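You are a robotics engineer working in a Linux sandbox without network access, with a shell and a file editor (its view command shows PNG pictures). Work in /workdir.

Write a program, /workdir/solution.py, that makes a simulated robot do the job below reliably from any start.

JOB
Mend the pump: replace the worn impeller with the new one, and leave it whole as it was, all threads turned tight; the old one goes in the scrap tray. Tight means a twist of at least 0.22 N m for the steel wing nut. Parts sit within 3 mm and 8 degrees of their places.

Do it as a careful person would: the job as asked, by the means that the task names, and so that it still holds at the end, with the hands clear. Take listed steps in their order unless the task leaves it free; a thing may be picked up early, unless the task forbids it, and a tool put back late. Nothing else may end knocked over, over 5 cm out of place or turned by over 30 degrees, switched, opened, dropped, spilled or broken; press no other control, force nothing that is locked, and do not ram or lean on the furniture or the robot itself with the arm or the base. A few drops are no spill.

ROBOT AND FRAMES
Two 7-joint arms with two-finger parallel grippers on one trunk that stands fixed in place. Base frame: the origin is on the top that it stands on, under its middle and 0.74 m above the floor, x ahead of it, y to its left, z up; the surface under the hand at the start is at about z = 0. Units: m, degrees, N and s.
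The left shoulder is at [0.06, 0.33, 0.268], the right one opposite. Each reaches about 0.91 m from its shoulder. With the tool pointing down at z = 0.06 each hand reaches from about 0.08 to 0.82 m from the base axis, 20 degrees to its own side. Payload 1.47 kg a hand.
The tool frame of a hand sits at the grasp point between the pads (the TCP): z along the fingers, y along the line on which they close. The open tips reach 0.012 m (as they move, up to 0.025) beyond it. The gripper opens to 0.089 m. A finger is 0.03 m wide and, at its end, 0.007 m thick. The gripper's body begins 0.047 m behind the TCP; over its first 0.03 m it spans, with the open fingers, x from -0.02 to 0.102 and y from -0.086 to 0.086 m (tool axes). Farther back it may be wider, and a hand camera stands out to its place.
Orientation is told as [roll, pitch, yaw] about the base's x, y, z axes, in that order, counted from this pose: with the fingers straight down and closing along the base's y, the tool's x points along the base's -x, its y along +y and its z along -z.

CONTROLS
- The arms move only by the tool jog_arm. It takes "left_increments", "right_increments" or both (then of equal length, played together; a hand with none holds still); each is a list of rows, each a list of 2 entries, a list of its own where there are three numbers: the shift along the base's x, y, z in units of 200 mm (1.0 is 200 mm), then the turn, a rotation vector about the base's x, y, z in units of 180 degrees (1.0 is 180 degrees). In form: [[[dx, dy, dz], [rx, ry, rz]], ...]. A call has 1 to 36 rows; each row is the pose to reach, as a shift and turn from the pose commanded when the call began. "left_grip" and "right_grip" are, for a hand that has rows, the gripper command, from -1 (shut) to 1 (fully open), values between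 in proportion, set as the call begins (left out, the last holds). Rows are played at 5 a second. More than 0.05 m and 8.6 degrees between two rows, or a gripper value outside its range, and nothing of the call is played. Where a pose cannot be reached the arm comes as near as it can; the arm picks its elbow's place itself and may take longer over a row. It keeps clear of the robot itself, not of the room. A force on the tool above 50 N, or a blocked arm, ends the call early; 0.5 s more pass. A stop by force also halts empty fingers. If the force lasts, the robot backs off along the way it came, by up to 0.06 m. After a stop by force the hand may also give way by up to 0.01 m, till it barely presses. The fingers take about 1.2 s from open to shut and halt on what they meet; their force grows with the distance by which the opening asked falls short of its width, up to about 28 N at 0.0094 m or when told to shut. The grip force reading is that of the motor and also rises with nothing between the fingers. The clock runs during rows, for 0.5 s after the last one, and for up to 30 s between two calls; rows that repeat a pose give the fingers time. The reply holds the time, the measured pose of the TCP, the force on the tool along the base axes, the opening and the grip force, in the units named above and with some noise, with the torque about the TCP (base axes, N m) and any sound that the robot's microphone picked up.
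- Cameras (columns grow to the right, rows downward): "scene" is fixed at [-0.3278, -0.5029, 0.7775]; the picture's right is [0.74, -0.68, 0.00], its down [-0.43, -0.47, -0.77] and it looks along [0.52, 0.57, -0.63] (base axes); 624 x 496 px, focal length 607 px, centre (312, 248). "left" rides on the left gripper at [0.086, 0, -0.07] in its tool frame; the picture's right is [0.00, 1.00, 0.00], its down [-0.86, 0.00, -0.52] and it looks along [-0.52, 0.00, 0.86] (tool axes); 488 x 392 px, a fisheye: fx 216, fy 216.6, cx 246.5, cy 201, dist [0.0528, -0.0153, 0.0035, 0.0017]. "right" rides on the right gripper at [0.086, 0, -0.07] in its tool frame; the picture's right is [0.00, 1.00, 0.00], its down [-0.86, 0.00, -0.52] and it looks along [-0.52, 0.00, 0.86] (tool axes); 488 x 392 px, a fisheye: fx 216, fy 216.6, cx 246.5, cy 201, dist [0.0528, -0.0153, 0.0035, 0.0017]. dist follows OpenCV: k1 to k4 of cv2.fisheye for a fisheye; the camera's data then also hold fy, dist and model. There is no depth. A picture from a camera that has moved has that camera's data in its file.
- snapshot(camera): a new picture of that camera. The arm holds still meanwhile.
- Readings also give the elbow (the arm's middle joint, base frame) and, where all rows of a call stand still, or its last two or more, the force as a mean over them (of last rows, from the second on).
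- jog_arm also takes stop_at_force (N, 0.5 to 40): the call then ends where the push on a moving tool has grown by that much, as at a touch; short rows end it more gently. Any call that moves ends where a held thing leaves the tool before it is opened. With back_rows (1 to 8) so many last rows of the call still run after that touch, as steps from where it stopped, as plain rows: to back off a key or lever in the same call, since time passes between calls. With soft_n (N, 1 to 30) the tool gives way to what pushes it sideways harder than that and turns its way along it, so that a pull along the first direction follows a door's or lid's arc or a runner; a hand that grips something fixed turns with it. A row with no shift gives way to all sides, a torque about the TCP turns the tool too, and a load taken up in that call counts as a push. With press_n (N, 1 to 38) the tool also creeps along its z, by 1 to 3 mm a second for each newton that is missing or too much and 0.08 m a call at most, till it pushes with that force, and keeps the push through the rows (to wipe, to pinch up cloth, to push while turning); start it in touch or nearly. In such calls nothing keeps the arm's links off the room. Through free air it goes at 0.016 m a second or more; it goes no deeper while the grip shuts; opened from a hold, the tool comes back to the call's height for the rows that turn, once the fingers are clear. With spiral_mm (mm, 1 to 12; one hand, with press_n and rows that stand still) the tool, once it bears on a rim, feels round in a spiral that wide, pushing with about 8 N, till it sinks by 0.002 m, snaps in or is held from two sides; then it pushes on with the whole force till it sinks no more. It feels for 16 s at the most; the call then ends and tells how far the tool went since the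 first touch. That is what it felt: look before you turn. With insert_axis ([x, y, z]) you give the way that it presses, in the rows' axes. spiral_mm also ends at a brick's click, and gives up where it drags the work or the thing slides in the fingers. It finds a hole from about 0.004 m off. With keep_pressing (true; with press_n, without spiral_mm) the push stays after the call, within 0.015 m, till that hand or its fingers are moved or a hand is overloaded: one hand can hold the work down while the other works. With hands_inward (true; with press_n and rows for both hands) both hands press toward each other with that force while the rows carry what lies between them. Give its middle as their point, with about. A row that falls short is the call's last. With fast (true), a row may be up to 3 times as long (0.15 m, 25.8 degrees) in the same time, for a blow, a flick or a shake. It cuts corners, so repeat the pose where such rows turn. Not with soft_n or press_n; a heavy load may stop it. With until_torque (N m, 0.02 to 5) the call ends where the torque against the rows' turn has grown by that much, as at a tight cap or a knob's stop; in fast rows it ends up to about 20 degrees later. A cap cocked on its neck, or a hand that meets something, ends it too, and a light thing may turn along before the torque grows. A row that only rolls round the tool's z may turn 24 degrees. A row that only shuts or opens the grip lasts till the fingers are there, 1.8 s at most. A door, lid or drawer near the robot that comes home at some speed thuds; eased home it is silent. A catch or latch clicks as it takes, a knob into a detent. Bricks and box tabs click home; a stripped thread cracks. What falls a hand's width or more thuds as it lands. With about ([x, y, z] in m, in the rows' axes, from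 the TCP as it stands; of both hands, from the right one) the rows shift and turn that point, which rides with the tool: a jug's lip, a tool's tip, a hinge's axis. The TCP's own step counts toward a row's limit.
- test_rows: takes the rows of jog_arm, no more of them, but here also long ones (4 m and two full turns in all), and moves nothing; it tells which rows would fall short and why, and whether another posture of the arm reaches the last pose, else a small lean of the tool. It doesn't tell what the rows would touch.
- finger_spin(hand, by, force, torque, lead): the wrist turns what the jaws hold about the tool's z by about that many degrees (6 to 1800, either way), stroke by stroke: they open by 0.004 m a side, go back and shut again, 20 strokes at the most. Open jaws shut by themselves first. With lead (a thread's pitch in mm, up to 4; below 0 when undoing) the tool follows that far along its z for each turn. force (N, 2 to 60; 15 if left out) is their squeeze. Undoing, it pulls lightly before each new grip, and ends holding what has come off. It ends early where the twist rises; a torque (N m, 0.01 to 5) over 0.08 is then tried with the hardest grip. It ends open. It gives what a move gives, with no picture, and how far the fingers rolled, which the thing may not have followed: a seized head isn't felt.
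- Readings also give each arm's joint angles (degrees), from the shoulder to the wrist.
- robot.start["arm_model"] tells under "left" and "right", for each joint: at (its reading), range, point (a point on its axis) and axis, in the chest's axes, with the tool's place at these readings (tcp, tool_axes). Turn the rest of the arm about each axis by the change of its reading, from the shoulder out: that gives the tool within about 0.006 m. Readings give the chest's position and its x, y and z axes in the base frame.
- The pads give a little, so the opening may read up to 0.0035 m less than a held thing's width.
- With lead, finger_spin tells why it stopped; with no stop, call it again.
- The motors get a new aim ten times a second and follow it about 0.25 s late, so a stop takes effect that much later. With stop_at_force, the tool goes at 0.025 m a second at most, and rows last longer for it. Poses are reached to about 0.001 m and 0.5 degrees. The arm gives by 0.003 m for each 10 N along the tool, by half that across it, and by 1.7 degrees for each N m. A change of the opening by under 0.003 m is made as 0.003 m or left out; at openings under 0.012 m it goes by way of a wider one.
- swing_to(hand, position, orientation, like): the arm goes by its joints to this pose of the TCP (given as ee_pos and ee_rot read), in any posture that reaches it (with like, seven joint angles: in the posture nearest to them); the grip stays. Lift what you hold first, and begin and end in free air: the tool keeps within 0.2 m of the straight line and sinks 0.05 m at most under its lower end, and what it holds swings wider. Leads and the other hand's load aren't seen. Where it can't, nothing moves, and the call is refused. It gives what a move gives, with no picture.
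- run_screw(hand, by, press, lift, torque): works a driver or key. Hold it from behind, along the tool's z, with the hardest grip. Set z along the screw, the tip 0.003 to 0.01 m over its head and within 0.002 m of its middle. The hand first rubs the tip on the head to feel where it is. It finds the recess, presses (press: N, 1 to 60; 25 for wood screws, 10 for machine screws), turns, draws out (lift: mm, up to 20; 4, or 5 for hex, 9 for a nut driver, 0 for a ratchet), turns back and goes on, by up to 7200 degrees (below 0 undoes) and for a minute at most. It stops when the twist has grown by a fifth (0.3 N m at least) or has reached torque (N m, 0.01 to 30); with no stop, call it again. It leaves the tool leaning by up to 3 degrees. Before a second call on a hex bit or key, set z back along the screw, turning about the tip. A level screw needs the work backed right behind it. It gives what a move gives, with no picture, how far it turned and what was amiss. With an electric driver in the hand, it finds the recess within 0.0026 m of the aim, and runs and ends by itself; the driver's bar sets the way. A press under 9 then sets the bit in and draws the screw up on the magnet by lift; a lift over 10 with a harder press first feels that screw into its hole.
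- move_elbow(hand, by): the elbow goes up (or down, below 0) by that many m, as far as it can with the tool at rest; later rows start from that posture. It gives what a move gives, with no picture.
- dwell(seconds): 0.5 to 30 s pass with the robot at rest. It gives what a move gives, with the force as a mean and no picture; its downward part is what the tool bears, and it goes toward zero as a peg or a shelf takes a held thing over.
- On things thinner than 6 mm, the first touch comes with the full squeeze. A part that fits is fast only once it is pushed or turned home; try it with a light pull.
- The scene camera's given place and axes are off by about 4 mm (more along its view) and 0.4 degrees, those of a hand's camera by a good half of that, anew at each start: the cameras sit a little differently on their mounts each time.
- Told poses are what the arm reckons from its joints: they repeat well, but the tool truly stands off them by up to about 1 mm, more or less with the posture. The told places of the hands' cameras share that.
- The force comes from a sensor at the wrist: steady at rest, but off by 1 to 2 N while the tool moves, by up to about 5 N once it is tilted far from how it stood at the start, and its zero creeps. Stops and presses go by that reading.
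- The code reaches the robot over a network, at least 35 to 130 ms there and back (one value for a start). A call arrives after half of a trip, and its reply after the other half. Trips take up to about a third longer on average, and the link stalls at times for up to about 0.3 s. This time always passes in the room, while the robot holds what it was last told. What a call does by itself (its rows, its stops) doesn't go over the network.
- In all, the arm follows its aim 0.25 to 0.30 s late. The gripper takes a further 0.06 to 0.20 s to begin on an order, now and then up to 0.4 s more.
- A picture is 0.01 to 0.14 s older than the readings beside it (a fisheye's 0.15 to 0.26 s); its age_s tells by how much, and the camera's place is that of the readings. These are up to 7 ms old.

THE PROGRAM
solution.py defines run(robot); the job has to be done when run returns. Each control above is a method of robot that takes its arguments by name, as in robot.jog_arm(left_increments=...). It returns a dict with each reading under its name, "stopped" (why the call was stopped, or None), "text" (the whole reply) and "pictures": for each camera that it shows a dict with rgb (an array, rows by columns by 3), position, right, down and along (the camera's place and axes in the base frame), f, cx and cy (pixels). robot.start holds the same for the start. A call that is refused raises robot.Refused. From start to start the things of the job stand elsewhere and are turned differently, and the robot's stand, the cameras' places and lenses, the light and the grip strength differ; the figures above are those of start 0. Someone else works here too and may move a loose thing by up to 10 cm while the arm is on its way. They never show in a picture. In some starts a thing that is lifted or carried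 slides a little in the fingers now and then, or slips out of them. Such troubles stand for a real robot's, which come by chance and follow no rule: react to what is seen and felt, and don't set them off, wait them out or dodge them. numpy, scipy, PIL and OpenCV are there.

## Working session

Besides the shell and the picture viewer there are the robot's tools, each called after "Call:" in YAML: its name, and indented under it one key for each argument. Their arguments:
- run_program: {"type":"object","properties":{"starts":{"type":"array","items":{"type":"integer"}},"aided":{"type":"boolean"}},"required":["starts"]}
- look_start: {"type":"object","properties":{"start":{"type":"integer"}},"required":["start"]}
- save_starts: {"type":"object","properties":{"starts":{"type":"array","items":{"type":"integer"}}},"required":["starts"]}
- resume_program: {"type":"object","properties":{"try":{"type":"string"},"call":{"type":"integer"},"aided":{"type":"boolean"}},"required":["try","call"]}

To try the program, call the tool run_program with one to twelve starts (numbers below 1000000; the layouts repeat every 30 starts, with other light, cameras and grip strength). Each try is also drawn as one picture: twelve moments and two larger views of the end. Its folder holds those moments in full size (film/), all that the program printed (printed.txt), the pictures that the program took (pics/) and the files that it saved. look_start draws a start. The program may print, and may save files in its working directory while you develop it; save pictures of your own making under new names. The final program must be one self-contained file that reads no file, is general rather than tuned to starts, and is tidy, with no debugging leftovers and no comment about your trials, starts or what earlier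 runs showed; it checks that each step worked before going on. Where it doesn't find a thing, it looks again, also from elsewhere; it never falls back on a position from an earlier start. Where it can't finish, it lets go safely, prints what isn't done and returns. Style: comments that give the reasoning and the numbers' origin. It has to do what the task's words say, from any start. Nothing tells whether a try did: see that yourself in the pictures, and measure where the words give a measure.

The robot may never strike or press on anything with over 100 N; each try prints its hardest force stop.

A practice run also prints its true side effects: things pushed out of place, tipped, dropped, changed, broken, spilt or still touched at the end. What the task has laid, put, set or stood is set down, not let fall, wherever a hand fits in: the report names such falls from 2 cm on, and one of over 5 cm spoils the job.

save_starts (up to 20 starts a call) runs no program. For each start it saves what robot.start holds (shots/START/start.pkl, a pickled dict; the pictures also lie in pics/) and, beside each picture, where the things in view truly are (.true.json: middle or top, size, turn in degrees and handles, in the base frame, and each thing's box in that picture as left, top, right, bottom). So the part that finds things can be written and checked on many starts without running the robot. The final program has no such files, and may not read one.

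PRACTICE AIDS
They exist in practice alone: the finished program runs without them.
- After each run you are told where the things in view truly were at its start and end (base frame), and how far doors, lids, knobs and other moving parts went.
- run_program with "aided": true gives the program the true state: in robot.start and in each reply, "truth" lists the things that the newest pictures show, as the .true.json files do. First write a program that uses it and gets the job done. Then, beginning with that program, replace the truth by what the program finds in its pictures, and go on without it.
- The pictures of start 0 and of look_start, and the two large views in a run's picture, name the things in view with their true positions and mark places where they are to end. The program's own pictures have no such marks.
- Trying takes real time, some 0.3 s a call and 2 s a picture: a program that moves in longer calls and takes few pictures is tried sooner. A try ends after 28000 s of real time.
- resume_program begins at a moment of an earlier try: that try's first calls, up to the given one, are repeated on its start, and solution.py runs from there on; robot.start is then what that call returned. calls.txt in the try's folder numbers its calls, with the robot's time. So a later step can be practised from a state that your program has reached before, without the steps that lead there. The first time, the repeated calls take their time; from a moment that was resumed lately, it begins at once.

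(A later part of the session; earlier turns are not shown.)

```bash
cd /workdir; grep -v "motor" runs/011_start0/printed.txt | sed 's/the force on the tool changed by.*//; s/J \[.*//' | cut -c1-250 | head -70; ls runs/011_start0/*.pkl | xargs -n1 basename | tr '\n' ' '
```

```text
jog r t 455.9 (2) [0.0131, -0.1359, 0.0617] [0.0, 0.1, -179.9] F [-0.2, -0.6, 0.1] T [0.08, -0.02, -0.02] w 0.0356 0.2 
   TEXT ["right hand out of reach, approached as far as the arm can: row 1 (row 1: the arm would meet the robot's body; short by 0.023 m and 0.0 degrees)"]
   fix 2 [ 39.8  -0.1 -21.3]
jog r t 459.8 (6) [0.0132, -0.1359, 0.0617] [0.0, 0.1, -179.9] F [-0.4, -0.3, 0.2] T [0.03, -0.04, -0.02] w 0.0 22.6 
   fix 2 [ 0.2  0.5 -0.3]
jog r t 471.2 (23) [0.175, 0.0502, 0.1719] [-0.1, -0.5, -119.9] F [0.0, -0.5, 1.0] T [0.03, 0.03, -0.02] w 0.0 22.1 
   TEXT ["stopped in row 9 (right hand): 
jog r t 488.4 (46) [0.1794, 0.0465, 0.1718] [-0.3, 0.2, -119.9] F [-1.5, 1.8, 8.5] T [0.07, 0.09, -0.03] w 0.0 23.2 
   TEXT ['the right tool went since the first touch: [0.004, -0.0039, -0.0001]']
jog r t 489.5 (48) [0.1792, 0.0454, 0.1719] [-0.4, 0.2, -119.9] F [-0.1, 0.4, 1.4] T [0.04, 0.03, -0.02] w 0.0 22.5 
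   TEXT ["stopped in row 2 (right hand): 
jog r t 491.0 (51) [0.1784, 0.0436, 0.1719] [0.0, -0.4, -119.9] F [0.1, -0.2, 0.6] T [0.02, 0.03, -0.03] w 0.034 0.1 
   fix 2 [  0.    0.  -32.9]
jog r t 499.3 (60) [0.2999, 0.0003, 0.0607] [0.4, -0.9, -119.9] F [0.1, -0.3, 0.2] T [0.03, 0.04, -0.03] w 0.0 22.2 
   TEXT ['stops so far: 1, the hardest at 50 N']
   fix 0 [-0.2 -0.2 -0.4]
jog r t 505.2 (69) [0.1751, 0.0506, 0.1718] [0.3, 0.2, -120.2] F [-0.4, -0.4, 1.0] T [0.01, 0.01, -0.02] w 0.0 22.7 
   TEXT ['stops so far: 1, the hardest at 50 N', "stopped in row 5 (right hand): 
jog r t 522.5 (91) [0.1789, 0.0483, 0.1719] [0.0, 0.7, -120.1] F [-1.7, 1.8, 8.7] T [0.1, 0.03, -0.04] w 0.0 22.3 
   TEXT ['the right tool went since the first touch: [0.0037, -0.0029, 0.0]', 'stops so far: 1, the hardest at 50 N']
jog r t 523.6 (93) [0.1792, 0.0471, 0.1719] [-0.1, 0.8, -120.2] F [-0.3, 0.4, 1.5] T [0.04, 0.02, -0.03] w 0.0 22.6 
   TEXT ['stops so far: 1, the hardest at 50 N', "stopped in row 2 (right hand): 
jog r t 524.7 (96) [0.1786, 0.046, 0.172] [0.3, 0.3, -120.2] F [0.1, -0.5, 3.8] T [0.05, -0.01, -0.03] w 0.0 22.4 
   TEXT ['stops so far: 1, the hardest at 50 N']
jog r t 525.8 (98) [0.1786, 0.046, 0.1719] [0.3, 0.4, -120.2] F [0.5, -1.3, 5.8] T [0.03, 0.02, -0.02] w 0.0 22.8 
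   TEXT ['stops so far: 1, the hardest at 50 N']
jog r t 526.8 (100) [0.1786, 0.046, 0.1719] [0.3, 0.4, -120.2] F [0.2, -2.4, 8.0] T [0.01, 0.04, -0.02] w 0.0 22.8 
   TEXT ['stops so far: 1, the hardest at 50 N']
jog r t 527.8 (101) [0.1786, 0.046, 0.1719] [0.3, 0.4, -120.2] F [-0.3, -4.7, 12.2] T [-0.04, 0.07, -0.02] w 0.0 22.7 
   TEXT ['stops so far: 1, the hardest at 50 N']
jog r t 530.2 (105) [0.1784, 0.0457, 0.1719] [0.3, 0.4, -120.2] F [-0.2, -0.3, 0.0] T [0.03, -0.02, -0.02] w 0.03 0.0 
   TEXT ['stops so far: 1, the hardest at 50 N']
   fix 2 [ 0.   0.6 -0.4]
jog r t 543.6 (120) [0.4012, -0.4111, 0.0657] [0.2, -0.6, -120.1] F [-0.4, -0.1, 0.2] T [-0.03, -0.07, 0.02] w 0.0496 27.4 
   TEXT ['stops so far: 1, the hardest at 50 N']
   fix 2 [ 0.3 -0.8 -0.5]
jog r t 560.7 (171) [0.1744, 0.0491, 0.1663] [0.4, -0.6, -120.0] F [0.0, 0.1, -1.2] T [0.03, 0.03, -0.04] w 0.0496 27.7 
   TEXT ['stops so far: 1, the hardest at 50 N', "stopped in row 28 (right hand): 
   TRUE pump gasket [0.175, 0.049, 0.102] [0.112, 0.112, 0.003] -90.0 0 [0.1, 0.103]
   TRUE pump housing [0.184, 0.041, 0.129] [0.142, 0.124, 0.052] -90.0 0 [0.103, 0.155]
jog r t 562.2 (175) [0.1739, 0.0487, 0.1664] [0.4, -0.6, -120.0] F [0.1, -0.4, 0.4] T [0.05, 0.04, -0.03] w 0.0659 0.2 
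   TEXT ['stops so far: 1, the hardest at 50 N']
   fix 2 [ 0.2  0.  -0.1]
jog r t 574.4 (188) [0.409, -0.2347, 0.0284] [-0.1, -0.1, -119.9] F [0.2, -0.4, 0.7] T [0.06, 0.07, -0.02] w 0.0564 27.3 
   TEXT ['stops so far: 1, the hardest at 50 N']
   fix 2 [ 0.1 -0.1 -0.2]
jog r t 585.9 (208) [0.1751, 0.0503, 0.1767] [0.0, 0.0, -119.9] F [0.0, -0.8, 0.8] T [0.04, 0.03, -0.02] w 0.0564 27.7 
   TEXT ['stops so far: 1, the hardest at 50 N', "stopped in row 6 (right hand): 
   TRUE wear ring [0.176, 0.05, 0.155] [0.057, 0.057, 0.014] -89.0 0 [0.148, 0.162]
jog r t 587.3 (211) [0.1751, 0.0503, 0.1767] [0.0, 0.0, -119.9] F [0.4, -0.5, 0.7] T [0.05, 0.09, -0.03] w 0.072 0.1 
   TEXT ['stops so far: 1, the hardest at 50 N']
   fix 1 [-0.1  0.   0. ]
jog r t 598.5 (222) [0.5195, -0.3198, 0.0576] [0.0, 0.3, -90.1] F [0.0, -0.3, 0.5] T [0.03, 0.02, -0.03] w 0.03 27.4 
   TEXT ['stops so far: 1, the hardest at 50 N']
   fix 2 [ 0.2 -0.1  0.2]
jog r t 612.9 (244) [0.1751, 0.05, 0.1973] [0.0, 0.0, -90.0] F [-0.2, -0.9, 0.5] T [0.11, -0.01, -0.02] w 0.03 27.8 
   TEXT ['stops so far: 1, the hardest at 50 N', "stopped in row 13 (right hand): 
   TRUE pump strainer [0.175, 0.051, 0.164] [0.146, 0.146, 0.05] -90.0 0 [0.139, 0.189]
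jog r t 614.4 (248) [0.1751, 0.0501, 0.1973] [0.0, 0.0, -90.0] F [-0.1, -0.4, 0.4] T [0.05, 0.0, -0.03] w 0.05 0.0 
   TEXT ['stops so far: 1, the hardest at 50 N']
   fix 0 [0.2 0.1 0.3]
jog r t 622.7 (254) [0.3309, -0.2416, 0.0282] [0.0, 0.1, -90.0] F [0.1, -0.2, 0.7] T [0.02, 0.04, -0.02] w 0.0148 27.4 
   TEXT ['stops so far: 1, the hardest at 50 N']
   fix 1 [ 0.1 -0.1  0.2]
jog r t 632.7 (275) [0.2371, 0.0502, 0.2013] [0.1, -0.1, 49.7] F [-0.3, -0.5, 0.6] T [0.07, -0.05, -0.03] w 0.0148 28.5 
   TEXT ['stops so far: 1, the hardest at 50 N', "stopped in row 6 (right hand): 
jog r t 634.1 (281) [0.2372, 0.0495, 0.2011] [0.1, 0.2, -39.8] F [0.2, -1.0, 0.7] T [0.08, -0.03, 0.0] w 0.0148 28.0 
   TEXT ['stops so far: 1, the hardest at 50 N']
   TRUE steel wing nut [0.237, 0.05, 0.182] [0.035, 0.015, 0.02] 137.0 0 [0.173, 0.192]
jog r t 635.7 (287) [0.2364, 0.0495, 0.2008] [0.1, 0.3, -130.0] F [-0.7, -0.2, 0.4] T [0.06, 0.03, -0.02] w 0.0148 28.4 
snap_01_right_held.pkl snap_02_right_over.pkl snap_03_right_in.pkl snap_04_right_held.pkl snap_05_right_over.pkl snap_06_right_in.pkl snap_07_right_in.pkl snap_08_right_held.pkl snap_09_right_over.pkl snap_10_right_in.pkl snap_11_right_held.pkl snap_12_right_over.pkl snap_13_right_in.pkl snap_14_right_held.pkl snap_15_right_over.pkl snap_16_right_in.pkl snap_17_right_held.pkl snap_18_right_over.pkl snap_19_right_nut.pkl snap_20_right_nut.pkl snap_21_right_nut.pkl snap_22_right_nut.pkl 
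```

```bash
cd /workdir; ls; ls dev; cat dev/base.py; cat dev/e9.py; cat dev/geo.py; cat dev/view.py
```

```text
dev
mont.py
pics
runs
shots
solution.py
start0
summ.py
base.py
e1.py
e2.py
e3.py
e4.py
e5.py
e6.py
e7.py
e8.py
e9.py
geo.py
view.py
import numpy as np, cv2, pickle, json, time
from scipy.spatial.transform import Rotation as Rot
R_DOWN=np.diag([-1.,1.,-1.])
def ori(yaw=0,pitch=0,roll=0):
    return Rot.from_euler('xyz',[roll,pitch,yaw],degrees=True).as_matrix()@R_DOWN
class Dev:
    def __init__(s,robot):
        s.r=robot; s.last=robot.start; s.n=0; s.h='left'; s.t0=time.time(); s.cmd={}
        for h in('left','right'): s.cmd[h]=s.pose(h)
    def pose(s,h):
        e=s.last[h+'_ee_rot']
        return np.array(s.last[h+'_ee_pos']),ori(e[2],e[1],e[0])
    def call(s,name,show=True,**k):
        o=getattr(s.r,name)(**k)
        if 'time' in o and 'left_ee_pos' in o: s.last=o
        if show: s.show(name,o,k)
        if name in('finger_spin','swing_to'): s.cmd[k['hand']]=s.pose(k['hand'])
        return o
    def show(s,name,o,k):
        h=k.get('hand') or ('left' if 'left_increments' in k else 'right' if 'right_increments' in k else s.h)
        s.h=h
        if 'left_ee_pos' in o:
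            print(name[:3],h[0],'t',o['time'],'(%.0f)'%(time.time()-s.t0),o[h+'_ee_pos'],o[h+'_ee_rot'],'F',o[h+'_wrist_force'],'T',o[h+'_wrist_torque'],'w',o[h+'_grip_width'],o[h+'_grip_force'],'J',[int(a) for a in o[h+'_joint angles']])
        ex=[l for l in o['text'].split('\n') if not l.startswith(('left_','right_','time','chest','left joints allow','right joints allow'))]
        if ex: print('   TEXT',ex)
    def play(s,h,rows,grip=None,**k):
        k[h+'_increments']=[[list(np.array(a)/0.2),list(np.array(b)/180)] for a,b in rows]
        if grip is not None: k[h+'_grip']=float(np.clip(grip/0.089*2-1,-1,1))
        o=s.call('jog_arm',**k)
        p0,R0=s.cmd[h]
        if o['stopped'] or 'short' in o['text'] or 'press_n' in k or 'soft_n' in k: s.cmd[h]=s.pose(h)
        else: s.cmd[h]=(p0+rows[-1][0],Rot.from_rotvec(rows[-1][1],degrees=True).as_matrix()@R0)
        return o
    def go(s,h,p,R=None,grip=None,step=0.045,hold=0,**k):
        p0,R0=s.cmd[h]
        if R is None: R=R0
        d=np.array(p)-p0; rv=Rot.from_matrix(R@R0.T).as_rotvec(degrees=True)
        n=int(max(1,np.ceil(np.linalg.norm(d)/step),np.ceil(np.linalg.norm(rv)/8.4)))
        r=[(d*i/n,rv*i/n) for i in range(1,n+1)]
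        return s.play(h,r+[r[-1]]*hold,grip,**k)
    def by(s,h,d,**k):
        return s.go(h,s.cmd[h][0]+np.array(d),**k)
    def roll(s,h,a,dz=0,per=23.5,**k):
        n=int(np.ceil(abs(a)/per)); ax=-s.cmd[h][1][:,2]
        return s.play(h,[(np.array([0,0,dz*i/n]),ax*a*i/n) for i in range(1,n+1)],**k)
    def grip(s,h,w,n=1):
        return s.play(h,[(np.zeros(3),np.zeros(3))]*n,w)
    def snap(s,cam,tag=''):
        o=s.r.snapshot(camera=cam)
        pic=o['pictures'][cam]
        s.n+=1
        pickle.dump({'pic':pic,'read':{k:v for k,v in s.last.items() if k!='pictures'},'truth':o.get('truth')},open(f'snap_{s.n:02d}_{cam}_{tag}.pkl','wb'))
        return o
    def truth(s,o,key='',near=None):
        for t in o.get('truth') or []:
            if key in t['name'] and 'centre' in t and (near is None or np.hypot(t['centre'][0]-near[0],t['centre'][1]-near[1])<0.03): print('   TRUE',t['name'],t['centre'],t.get('size'),t.get('yaw'),t.get('tilt'),t.get('foot_top_z'))
def run(robot):
    d=Dev(robot); H='right'
    C=np.array([0.175,0.05])
    def fix(p,tol=0.0003):
        for i in range(3):
            e=np.array(p)-d.pose(H)[0]
            if np.hypot(*e[:2])<tol: break
            d.by(H,[e[0]*0.7,e[1]*0.7,0],show=False)
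        print('   fix',i,np.round((np.array(p)-d.pose(H)[0])*1000,1))
    def pick(P,z,w,yaw):
        d.go(H,[*P,0.27],ori(yaw),grip=w,show=False)
        d.go(H,[*P,z+0.03],show=False)
        d.go(H,[*P,z],stop_at_force=5,show=False); fix([*P,z])
        d.grip(H,0.0)
        d.go(H,[*P,0.27],show=False)
        d.snap(H,'held')
    def put(P,z0,z1,w,F,name,yaw):
        d.go(H,[*P,0.27],ori(yaw),show=False)
        d.go(H,[*P,z0],show=False); fix([*P,z0]); d.snap(H,'over')
        o=d.go(H,[*P,z1-0.004],stop_at_force=4,step=0.003)
        if o['right_ee_pos'][2]>z1+0.003:
            d.play(H,[(np.zeros(3),np.zeros(3))]*2,press_n=F,spiral_mm=3)
            d.go(H,[*d.cmd[H][0][:2],z1-0.004],stop_at_force=4,step=0.003)
        d.truth(d.snap(H,'in'),name,P)
        if w: 
            d.grip(H,w); d.go(H,[*P,0.27],show=False)
    I=np.array([0.053,-0.136])
    d.go(H,[*I,0.07],grip=0.036,show=False)
    d.go(H,[*I,0.0404],stop_at_force=3); fix([*I,0.0404])
    d.grip(H,0.0)
    d.go(H,[*I,0.2],show=False); d.snap(H,'held')
    d.go(H,[0.16,-0.1,0.25],show=False)
    put(C,0.192,0.1524,0.034,8,'imp',-120)
    pick((0.2999,0.0005),0.0281,0.032,-120)
    put(C,0.18,0.1667,0,12,'cap',-120)
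    for i in range(4): d.by(H,[0,0,-0.0015],hold=1)
    d.truth(d.snap(H,'in'),'cap',C)
    d.grip(H,0.03); d.go(H,[*C,0.27],show=False)
    pick((0.4014,-0.4105),0.0654,0.066,-120)
    d.go(H,[0.28,-0.2,0.27],show=False)
    put(C,0.243,0.1654,0.066,8,'',-120)
    pick((0.4092,-0.2348),0.0282,0.072,-120)
    d.go(H,[0.28,-0.2,0.27],show=False)
    put(C,0.19,0.1762,0.072,8,'ring',-120)
    d.go(H,[0.28,-0.25,0.27],show=False)
    pick((0.5194,-0.3198),0.0577,0.05,-90)
    d.go(H,[0.28,-0.25,0.27],show=False)
    put(C,0.23,0.1964,0.05,8,'strainer',-90)
    pick((0.3312,-0.2415),0.0285,0.03,-90)
    N=C+[0.062,0]
    d.go(H,[*N,0.25],show=False)
    d.roll(H,140,show=False)
    d.go(H,[*N,0.21],show=False); fix([*N,0.21]); d.snap(H,'over')
    d.go(H,[*N,0.197],stop_at_force=3,step=0.002)
    for i in range(4):
        d.roll(H,-90,-0.00025); d.truth(d.snap(H,'nut'),'nut',N)
    d.by(H,[0,0,0.003],stop_at_force=3,step=0.0015)
import numpy as np, cv2, pickle, json
def project(pic,P):
    P=np.asarray(P,float)
    A=np.array([pic['right'],pic['down'],pic['along']],float)
    q=(P-np.array(pic['position']))@A.T
    if 'dist' in pic:
        r=np.hypot(q[...,0],q[...,1])+1e-12; th=np.arctan2(r,q[...,2]); k=pic['dist']; t2=th*th
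        td=th*(1+t2*(k[0]+t2*(k[1]+t2*(k[2]+t2*k[3]))))
        return np.stack([pic['cx']+pic['f']*td*q[...,0]/r,pic['cy']+pic['fy']*td*q[...,1]/r],-1)
    return np.stack([pic['cx']+pic['f']*q[...,0]/q[...,2],pic['cy']+pic['f']*q[...,1]/q[...,2]],-1)
def top(pic,c,half,z,res):
    # picture up = +x, picture left = +y
    hx,hy=(half,half) if np.isscalar(half) else half
    X,Y=np.meshgrid(np.arange(c[0]+hx,c[0]-hx,-res),np.arange(c[1]+hy,c[1]-hy,-res),indexing='ij')
    uv=project(pic,np.stack([X,Y,np.full_like(X,z)],-1)).astype(np.float32)
    return cv2.remap(pic['rgb'],uv[...,0],uv[...,1],cv2.INTER_CUBIC)
def load(f):
    if f.endswith('.pkl'): return pickle.load(open(f,'rb'))['pic']
    p=json.load(open(f[:-4]+'.json')); p['rgb']=np.ascontiguousarray(cv2.imread(f)[:,:,::-1]); return p
import sys,cv2,numpy as np,glob,pickle
# usage: view.py out cols scale files...
def load(f):
    if f.endswith('.pkl'):
        im=pickle.load(open(f,'rb'))['pic']['rgb'][:,:,::-1]
    else: im=cv2.imread(f)
    if im.shape[:2]==(392,488): im=im[::-1,::-1]
    return np.ascontiguousarray(im)
out,cols,sc=sys.argv[1],int(sys.argv[2]),float(sys.argv[3])
fs=sys.argv[4:]; crop=None
if ',' in fs[0]: crop=[int(v) for v in fs[0].split(',')]; fs=fs[1:]
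ims=[load(f) for f in fs]
if crop: ims=[i[crop[1]:crop[3],crop[0]:crop[2]] for i in ims]
ims=[cv2.resize(i,None,fx=sc,fy=sc,interpolation=cv2.INTER_AREA if sc<1 else cv2.INTER_CUBIC) for i in ims]
h=max(i.shape[0] for i in ims); w=max(i.shape[1] for i in ims)
rows=(len(ims)+cols-1)//cols
M=np.zeros((rows*h,cols*w,3),np.uint8)
for k,i in enumerate(ims):
    M[k//cols*h:k//cols*h+i.shape[0],k%cols*w:k%cols*w+i.shape[1]]=i
    cv2.putText(M,fs[k].split('/')[-1][-32:],(k%cols*w+2,k//cols*h+12),0,0.4,(0,255,255),1)
cv2.imwrite('/workdir/pics/'+out+'.png',M)
```

```bash
cd /workdir; ls runs 2>/dev/null | head -30; ls -d */ ; find . -maxdepth 2 -name "calls.txt" | head -30
```

```text
003_start0
004_start0
005_start0
006_start0
006_start1
006_start2
006_start3
007_start0
008_start0
009_start0
010_start0
011_start0
dev/
pics/
runs/
shots/
start0/
```

```bash
cd /workdir; ls runs/011_start0; cat runs/011_start0/calls.txt | tail -110 | cut -c1-150; ls shots/0; cat shots/0/pics/000_scene.true.json | head -c 5000
```

```text
calls.txt
film
film.png
pics
printed.txt
snap_01_right_held.pkl
snap_02_right_over.pkl
snap_03_right_in.pkl
snap_04_right_held.pkl
snap_05_right_over.pkl
snap_06_right_in.pkl
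snap_07_right_in.pkl
snap_08_right_held.pkl
snap_09_right_over.pkl
snap_10_right_in.pkl
snap_11_right_held.pkl
snap_12_right_over.pkl
snap_13_right_in.pkl
snap_14_right_held.pkl
snap_15_right_over.pkl
snap_16_right_in.pkl
snap_17_right_held.pkl
snap_18_right_over.pkl
snap_19_right_nut.pkl
snap_20_right_nut.pkl
snap_21_right_nut.pkl
snap_22_right_nut.pkl
solution.py
290 466.9 s jog_arm
291 467.8 s jog_arm
292 468.6 s jog_arm
293 468.7 s snapshot
294 471.2 s jog_arm
295 488.4 s jog_arm
296 489.5 s jog_arm
297 489.6 s snapshot
298 491.0 s jog_arm
299 492.2 s jog_arm
300 493.4 s jog_arm
301 495.4 s jog_arm
302 496.4 s jog_arm
303 497.3 s jog_arm
304 498.1 s jog_arm
305 499.3 s jog_arm
306 500.9 s jog_arm
307 501.1 s snapshot
308 502.3 s jog_arm
309 503.5 s jog_arm
310 503.6 s snapshot
311 505.2 s jog_arm
312 522.5 s jog_arm
313 523.6 s jog_arm
314 523.7 s snapshot
315 524.7 s jog_arm
316 525.8 s jog_arm
317 526.8 s jog_arm
318 527.8 s jog_arm
319 527.9 s snapshot
320 530.2 s jog_arm
321 531.4 s jog_arm
322 535.2 s jog_arm
323 536.6 s jog_arm
324 538.5 s jog_arm
325 540.0 s jog_arm
326 540.9 s jog_arm
327 541.7 s jog_arm
328 543.6 s jog_arm
329 545.2 s jog_arm
330 545.3 s snapshot
331 547.9 s jog_arm
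332 550.1 s jog_arm
333 550.9 s jog_arm
334 551.7 s jog_arm
335 552.7 s jog_arm
336 554.3 s jog_arm
337 554.4 s snapshot
338 560.7 s jog_arm
339 560.8 s snapshot
340 562.2 s jog_arm
341 563.5 s jog_arm
342 566.6 s jog_arm
343 568.2 s jog_arm
344 570.0 s jog_arm
345 571.6 s jog_arm
346 572.5 s jog_arm
347 574.4 s jog_arm
348 576.2 s jog_arm
349 576.3 s snapshot
350 577.7 s jog_arm
351 580.5 s jog_arm
352 581.5 s jog_arm
353 583.1 s jog_arm
354 583.9 s jog_arm
355 584.0 s snapshot
356 585.9 s jog_arm
357 586.0 s snapshot
358 587.3 s jog_arm
359 588.5 s jog_arm
360 590.9 s jog_arm
361 592.9 s jog_arm
362 594.5 s jog_arm
363 596.3 s jog_arm
364 597.1 s jog_arm
365 598.5 s jog_arm
366 600.3 s jog_arm
367 600.4 s snapshot
368 602.4 s jog_arm
369 605.4 s jog_arm
370 607.0 s jog_arm
371 607.8 s jog_arm
372 608.6 s jog_arm
373 609.4 s jog_arm
374 609.5 s snapshot
375 612.9 s jog_arm
376 613.0 s snapshot
377 614.4 s jog_arm
378 615.4 s jog_arm
379 617.8 s jog_arm
380 619.4 s jog_arm
381 621.2 s jog_arm
382 622.7 s jog_arm
383 624.5 s jog_arm
384 624.6 s snapshot
385 626.9 s jog_arm
386 628.9 s jog_arm
387 629.9 s jog_arm
388 630.7 s jog_arm
389 630.8 s snapshot
390 632.7 s jog_arm
391 634.1 s jog_arm
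392 634.2 s snapshot
393 635.7 s jog_arm
394 635.8 s snapshot
395 637.2 s jog_arm
396 637.4 s snapshot
397 639.8 s jog_arm
398 639.9 s snapshot
399 641.0 s jog_arm
pics
start.pkl
{"time_s": 0.0, "things": [{"name": "pump gasket", "centre": [0.175, 0.05, 0.101], "size": [0.112, 0.112, 0.003], "yaw": -90.0, "tilt": 0, "foot_top_z": [0.1, 0.103], "box": [275, 275, 342, 304]}, {"name": "new impeller", "centre": [0.053, -0.136, 0.013], "size": [0.076, 0.076, 0.026], "yaw": 57.0, "tilt": 0, "foot_top_z": [0.0, 0.026], "box": [307, 405, 359, 455]}, {"name": "pump housing", "centre": [0.184, 0.042, 0.129], "size": [0.142, 0.124, 0.052], "yaw": -90.0, "tilt": 0, "foot_top_z": [0.103, 0.155], "box": [267, 267, 361, 307]}, {"name": "pump strainer", "centre": [0.175, 0.05, 0.164], "size": [0.146, 0.146, 0.05], "yaw": -90.0, "tilt": 0, "foot_top_z": [0.139, 0.189], "box": [262, 222, 355, 285]}, {"name": "steel wing nut", "centre": [0.237, 0.05, 0.177], "size": [0.035, 0.015, 0.02], "yaw": -90.0, "tilt": 0, "foot_top_z": [0.167, 0.186], "box": [328, 219, 345, 236]}, {"name": "steel wing nut", "centre": [0.144, 0.104, 0.177], "size": [0.035, 0.015, 0.02], "yaw": -90.0, "tilt": 0, "foot_top_z": [0.167, 0.186], "box": [263, 228, 279, 245]}, {"name": "steel wing nut", "centre": [0.144, -0.004, 0.177], "size": [0.035, 0.015, 0.02], "yaw": -90.0, "tilt": 0, "foot_top_z": [0.167, 0.186], "box": [308, 260, 326, 278]}, {"name": "scrap tray", "top": [0.225, -0.113, 0.004], "size": [0.116, 0.106], "yaw": 84.0}, {"name": "pump leaflet", "centre": [0.463, 0.07, 0.133], "size": [0.42, 0.193, 0.265], "yaw": -92.0, "tilt": 0, "foot_top_z": [0.0, 0.265], "box": [305, 82, 546, 327]}, {"name": "pump motor", "centre": [0.175, 0.05, 0.088], "size": [0.148, 0.148, 0.175], "yaw": -90.0, "tilt": 0, "foot_top_z":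 [0.0, 0.175], "box": [264, 228, 353, 345]}, {"name": "scrap tray", "centre": [0.225, -0.113, 0.014], "size": [0.125, 0.115, 0.028], "yaw": -96.0, "tilt": 0, "foot_top_z": [0.0, 0.028], "box": [351, 315, 448, 378]}]}
```

View /workdir/start0/pics/000_scene.png

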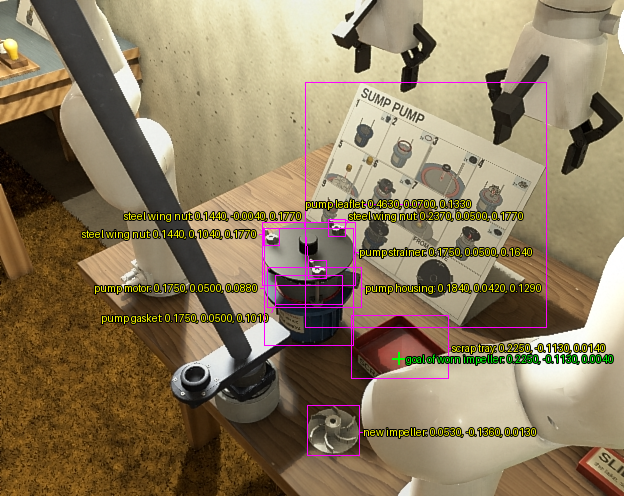

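```bash
cd /workdir; python dev/view.py a 3 1 runs/011_start0/snap_{08,09,10,11,12,13,14,15,16}*.pkl; python dev/view.py b 3 1 runs/011_start0/snap_{01,02,04,05,17,18,19,20,22}*.pkl
```

```text
(no output)
```

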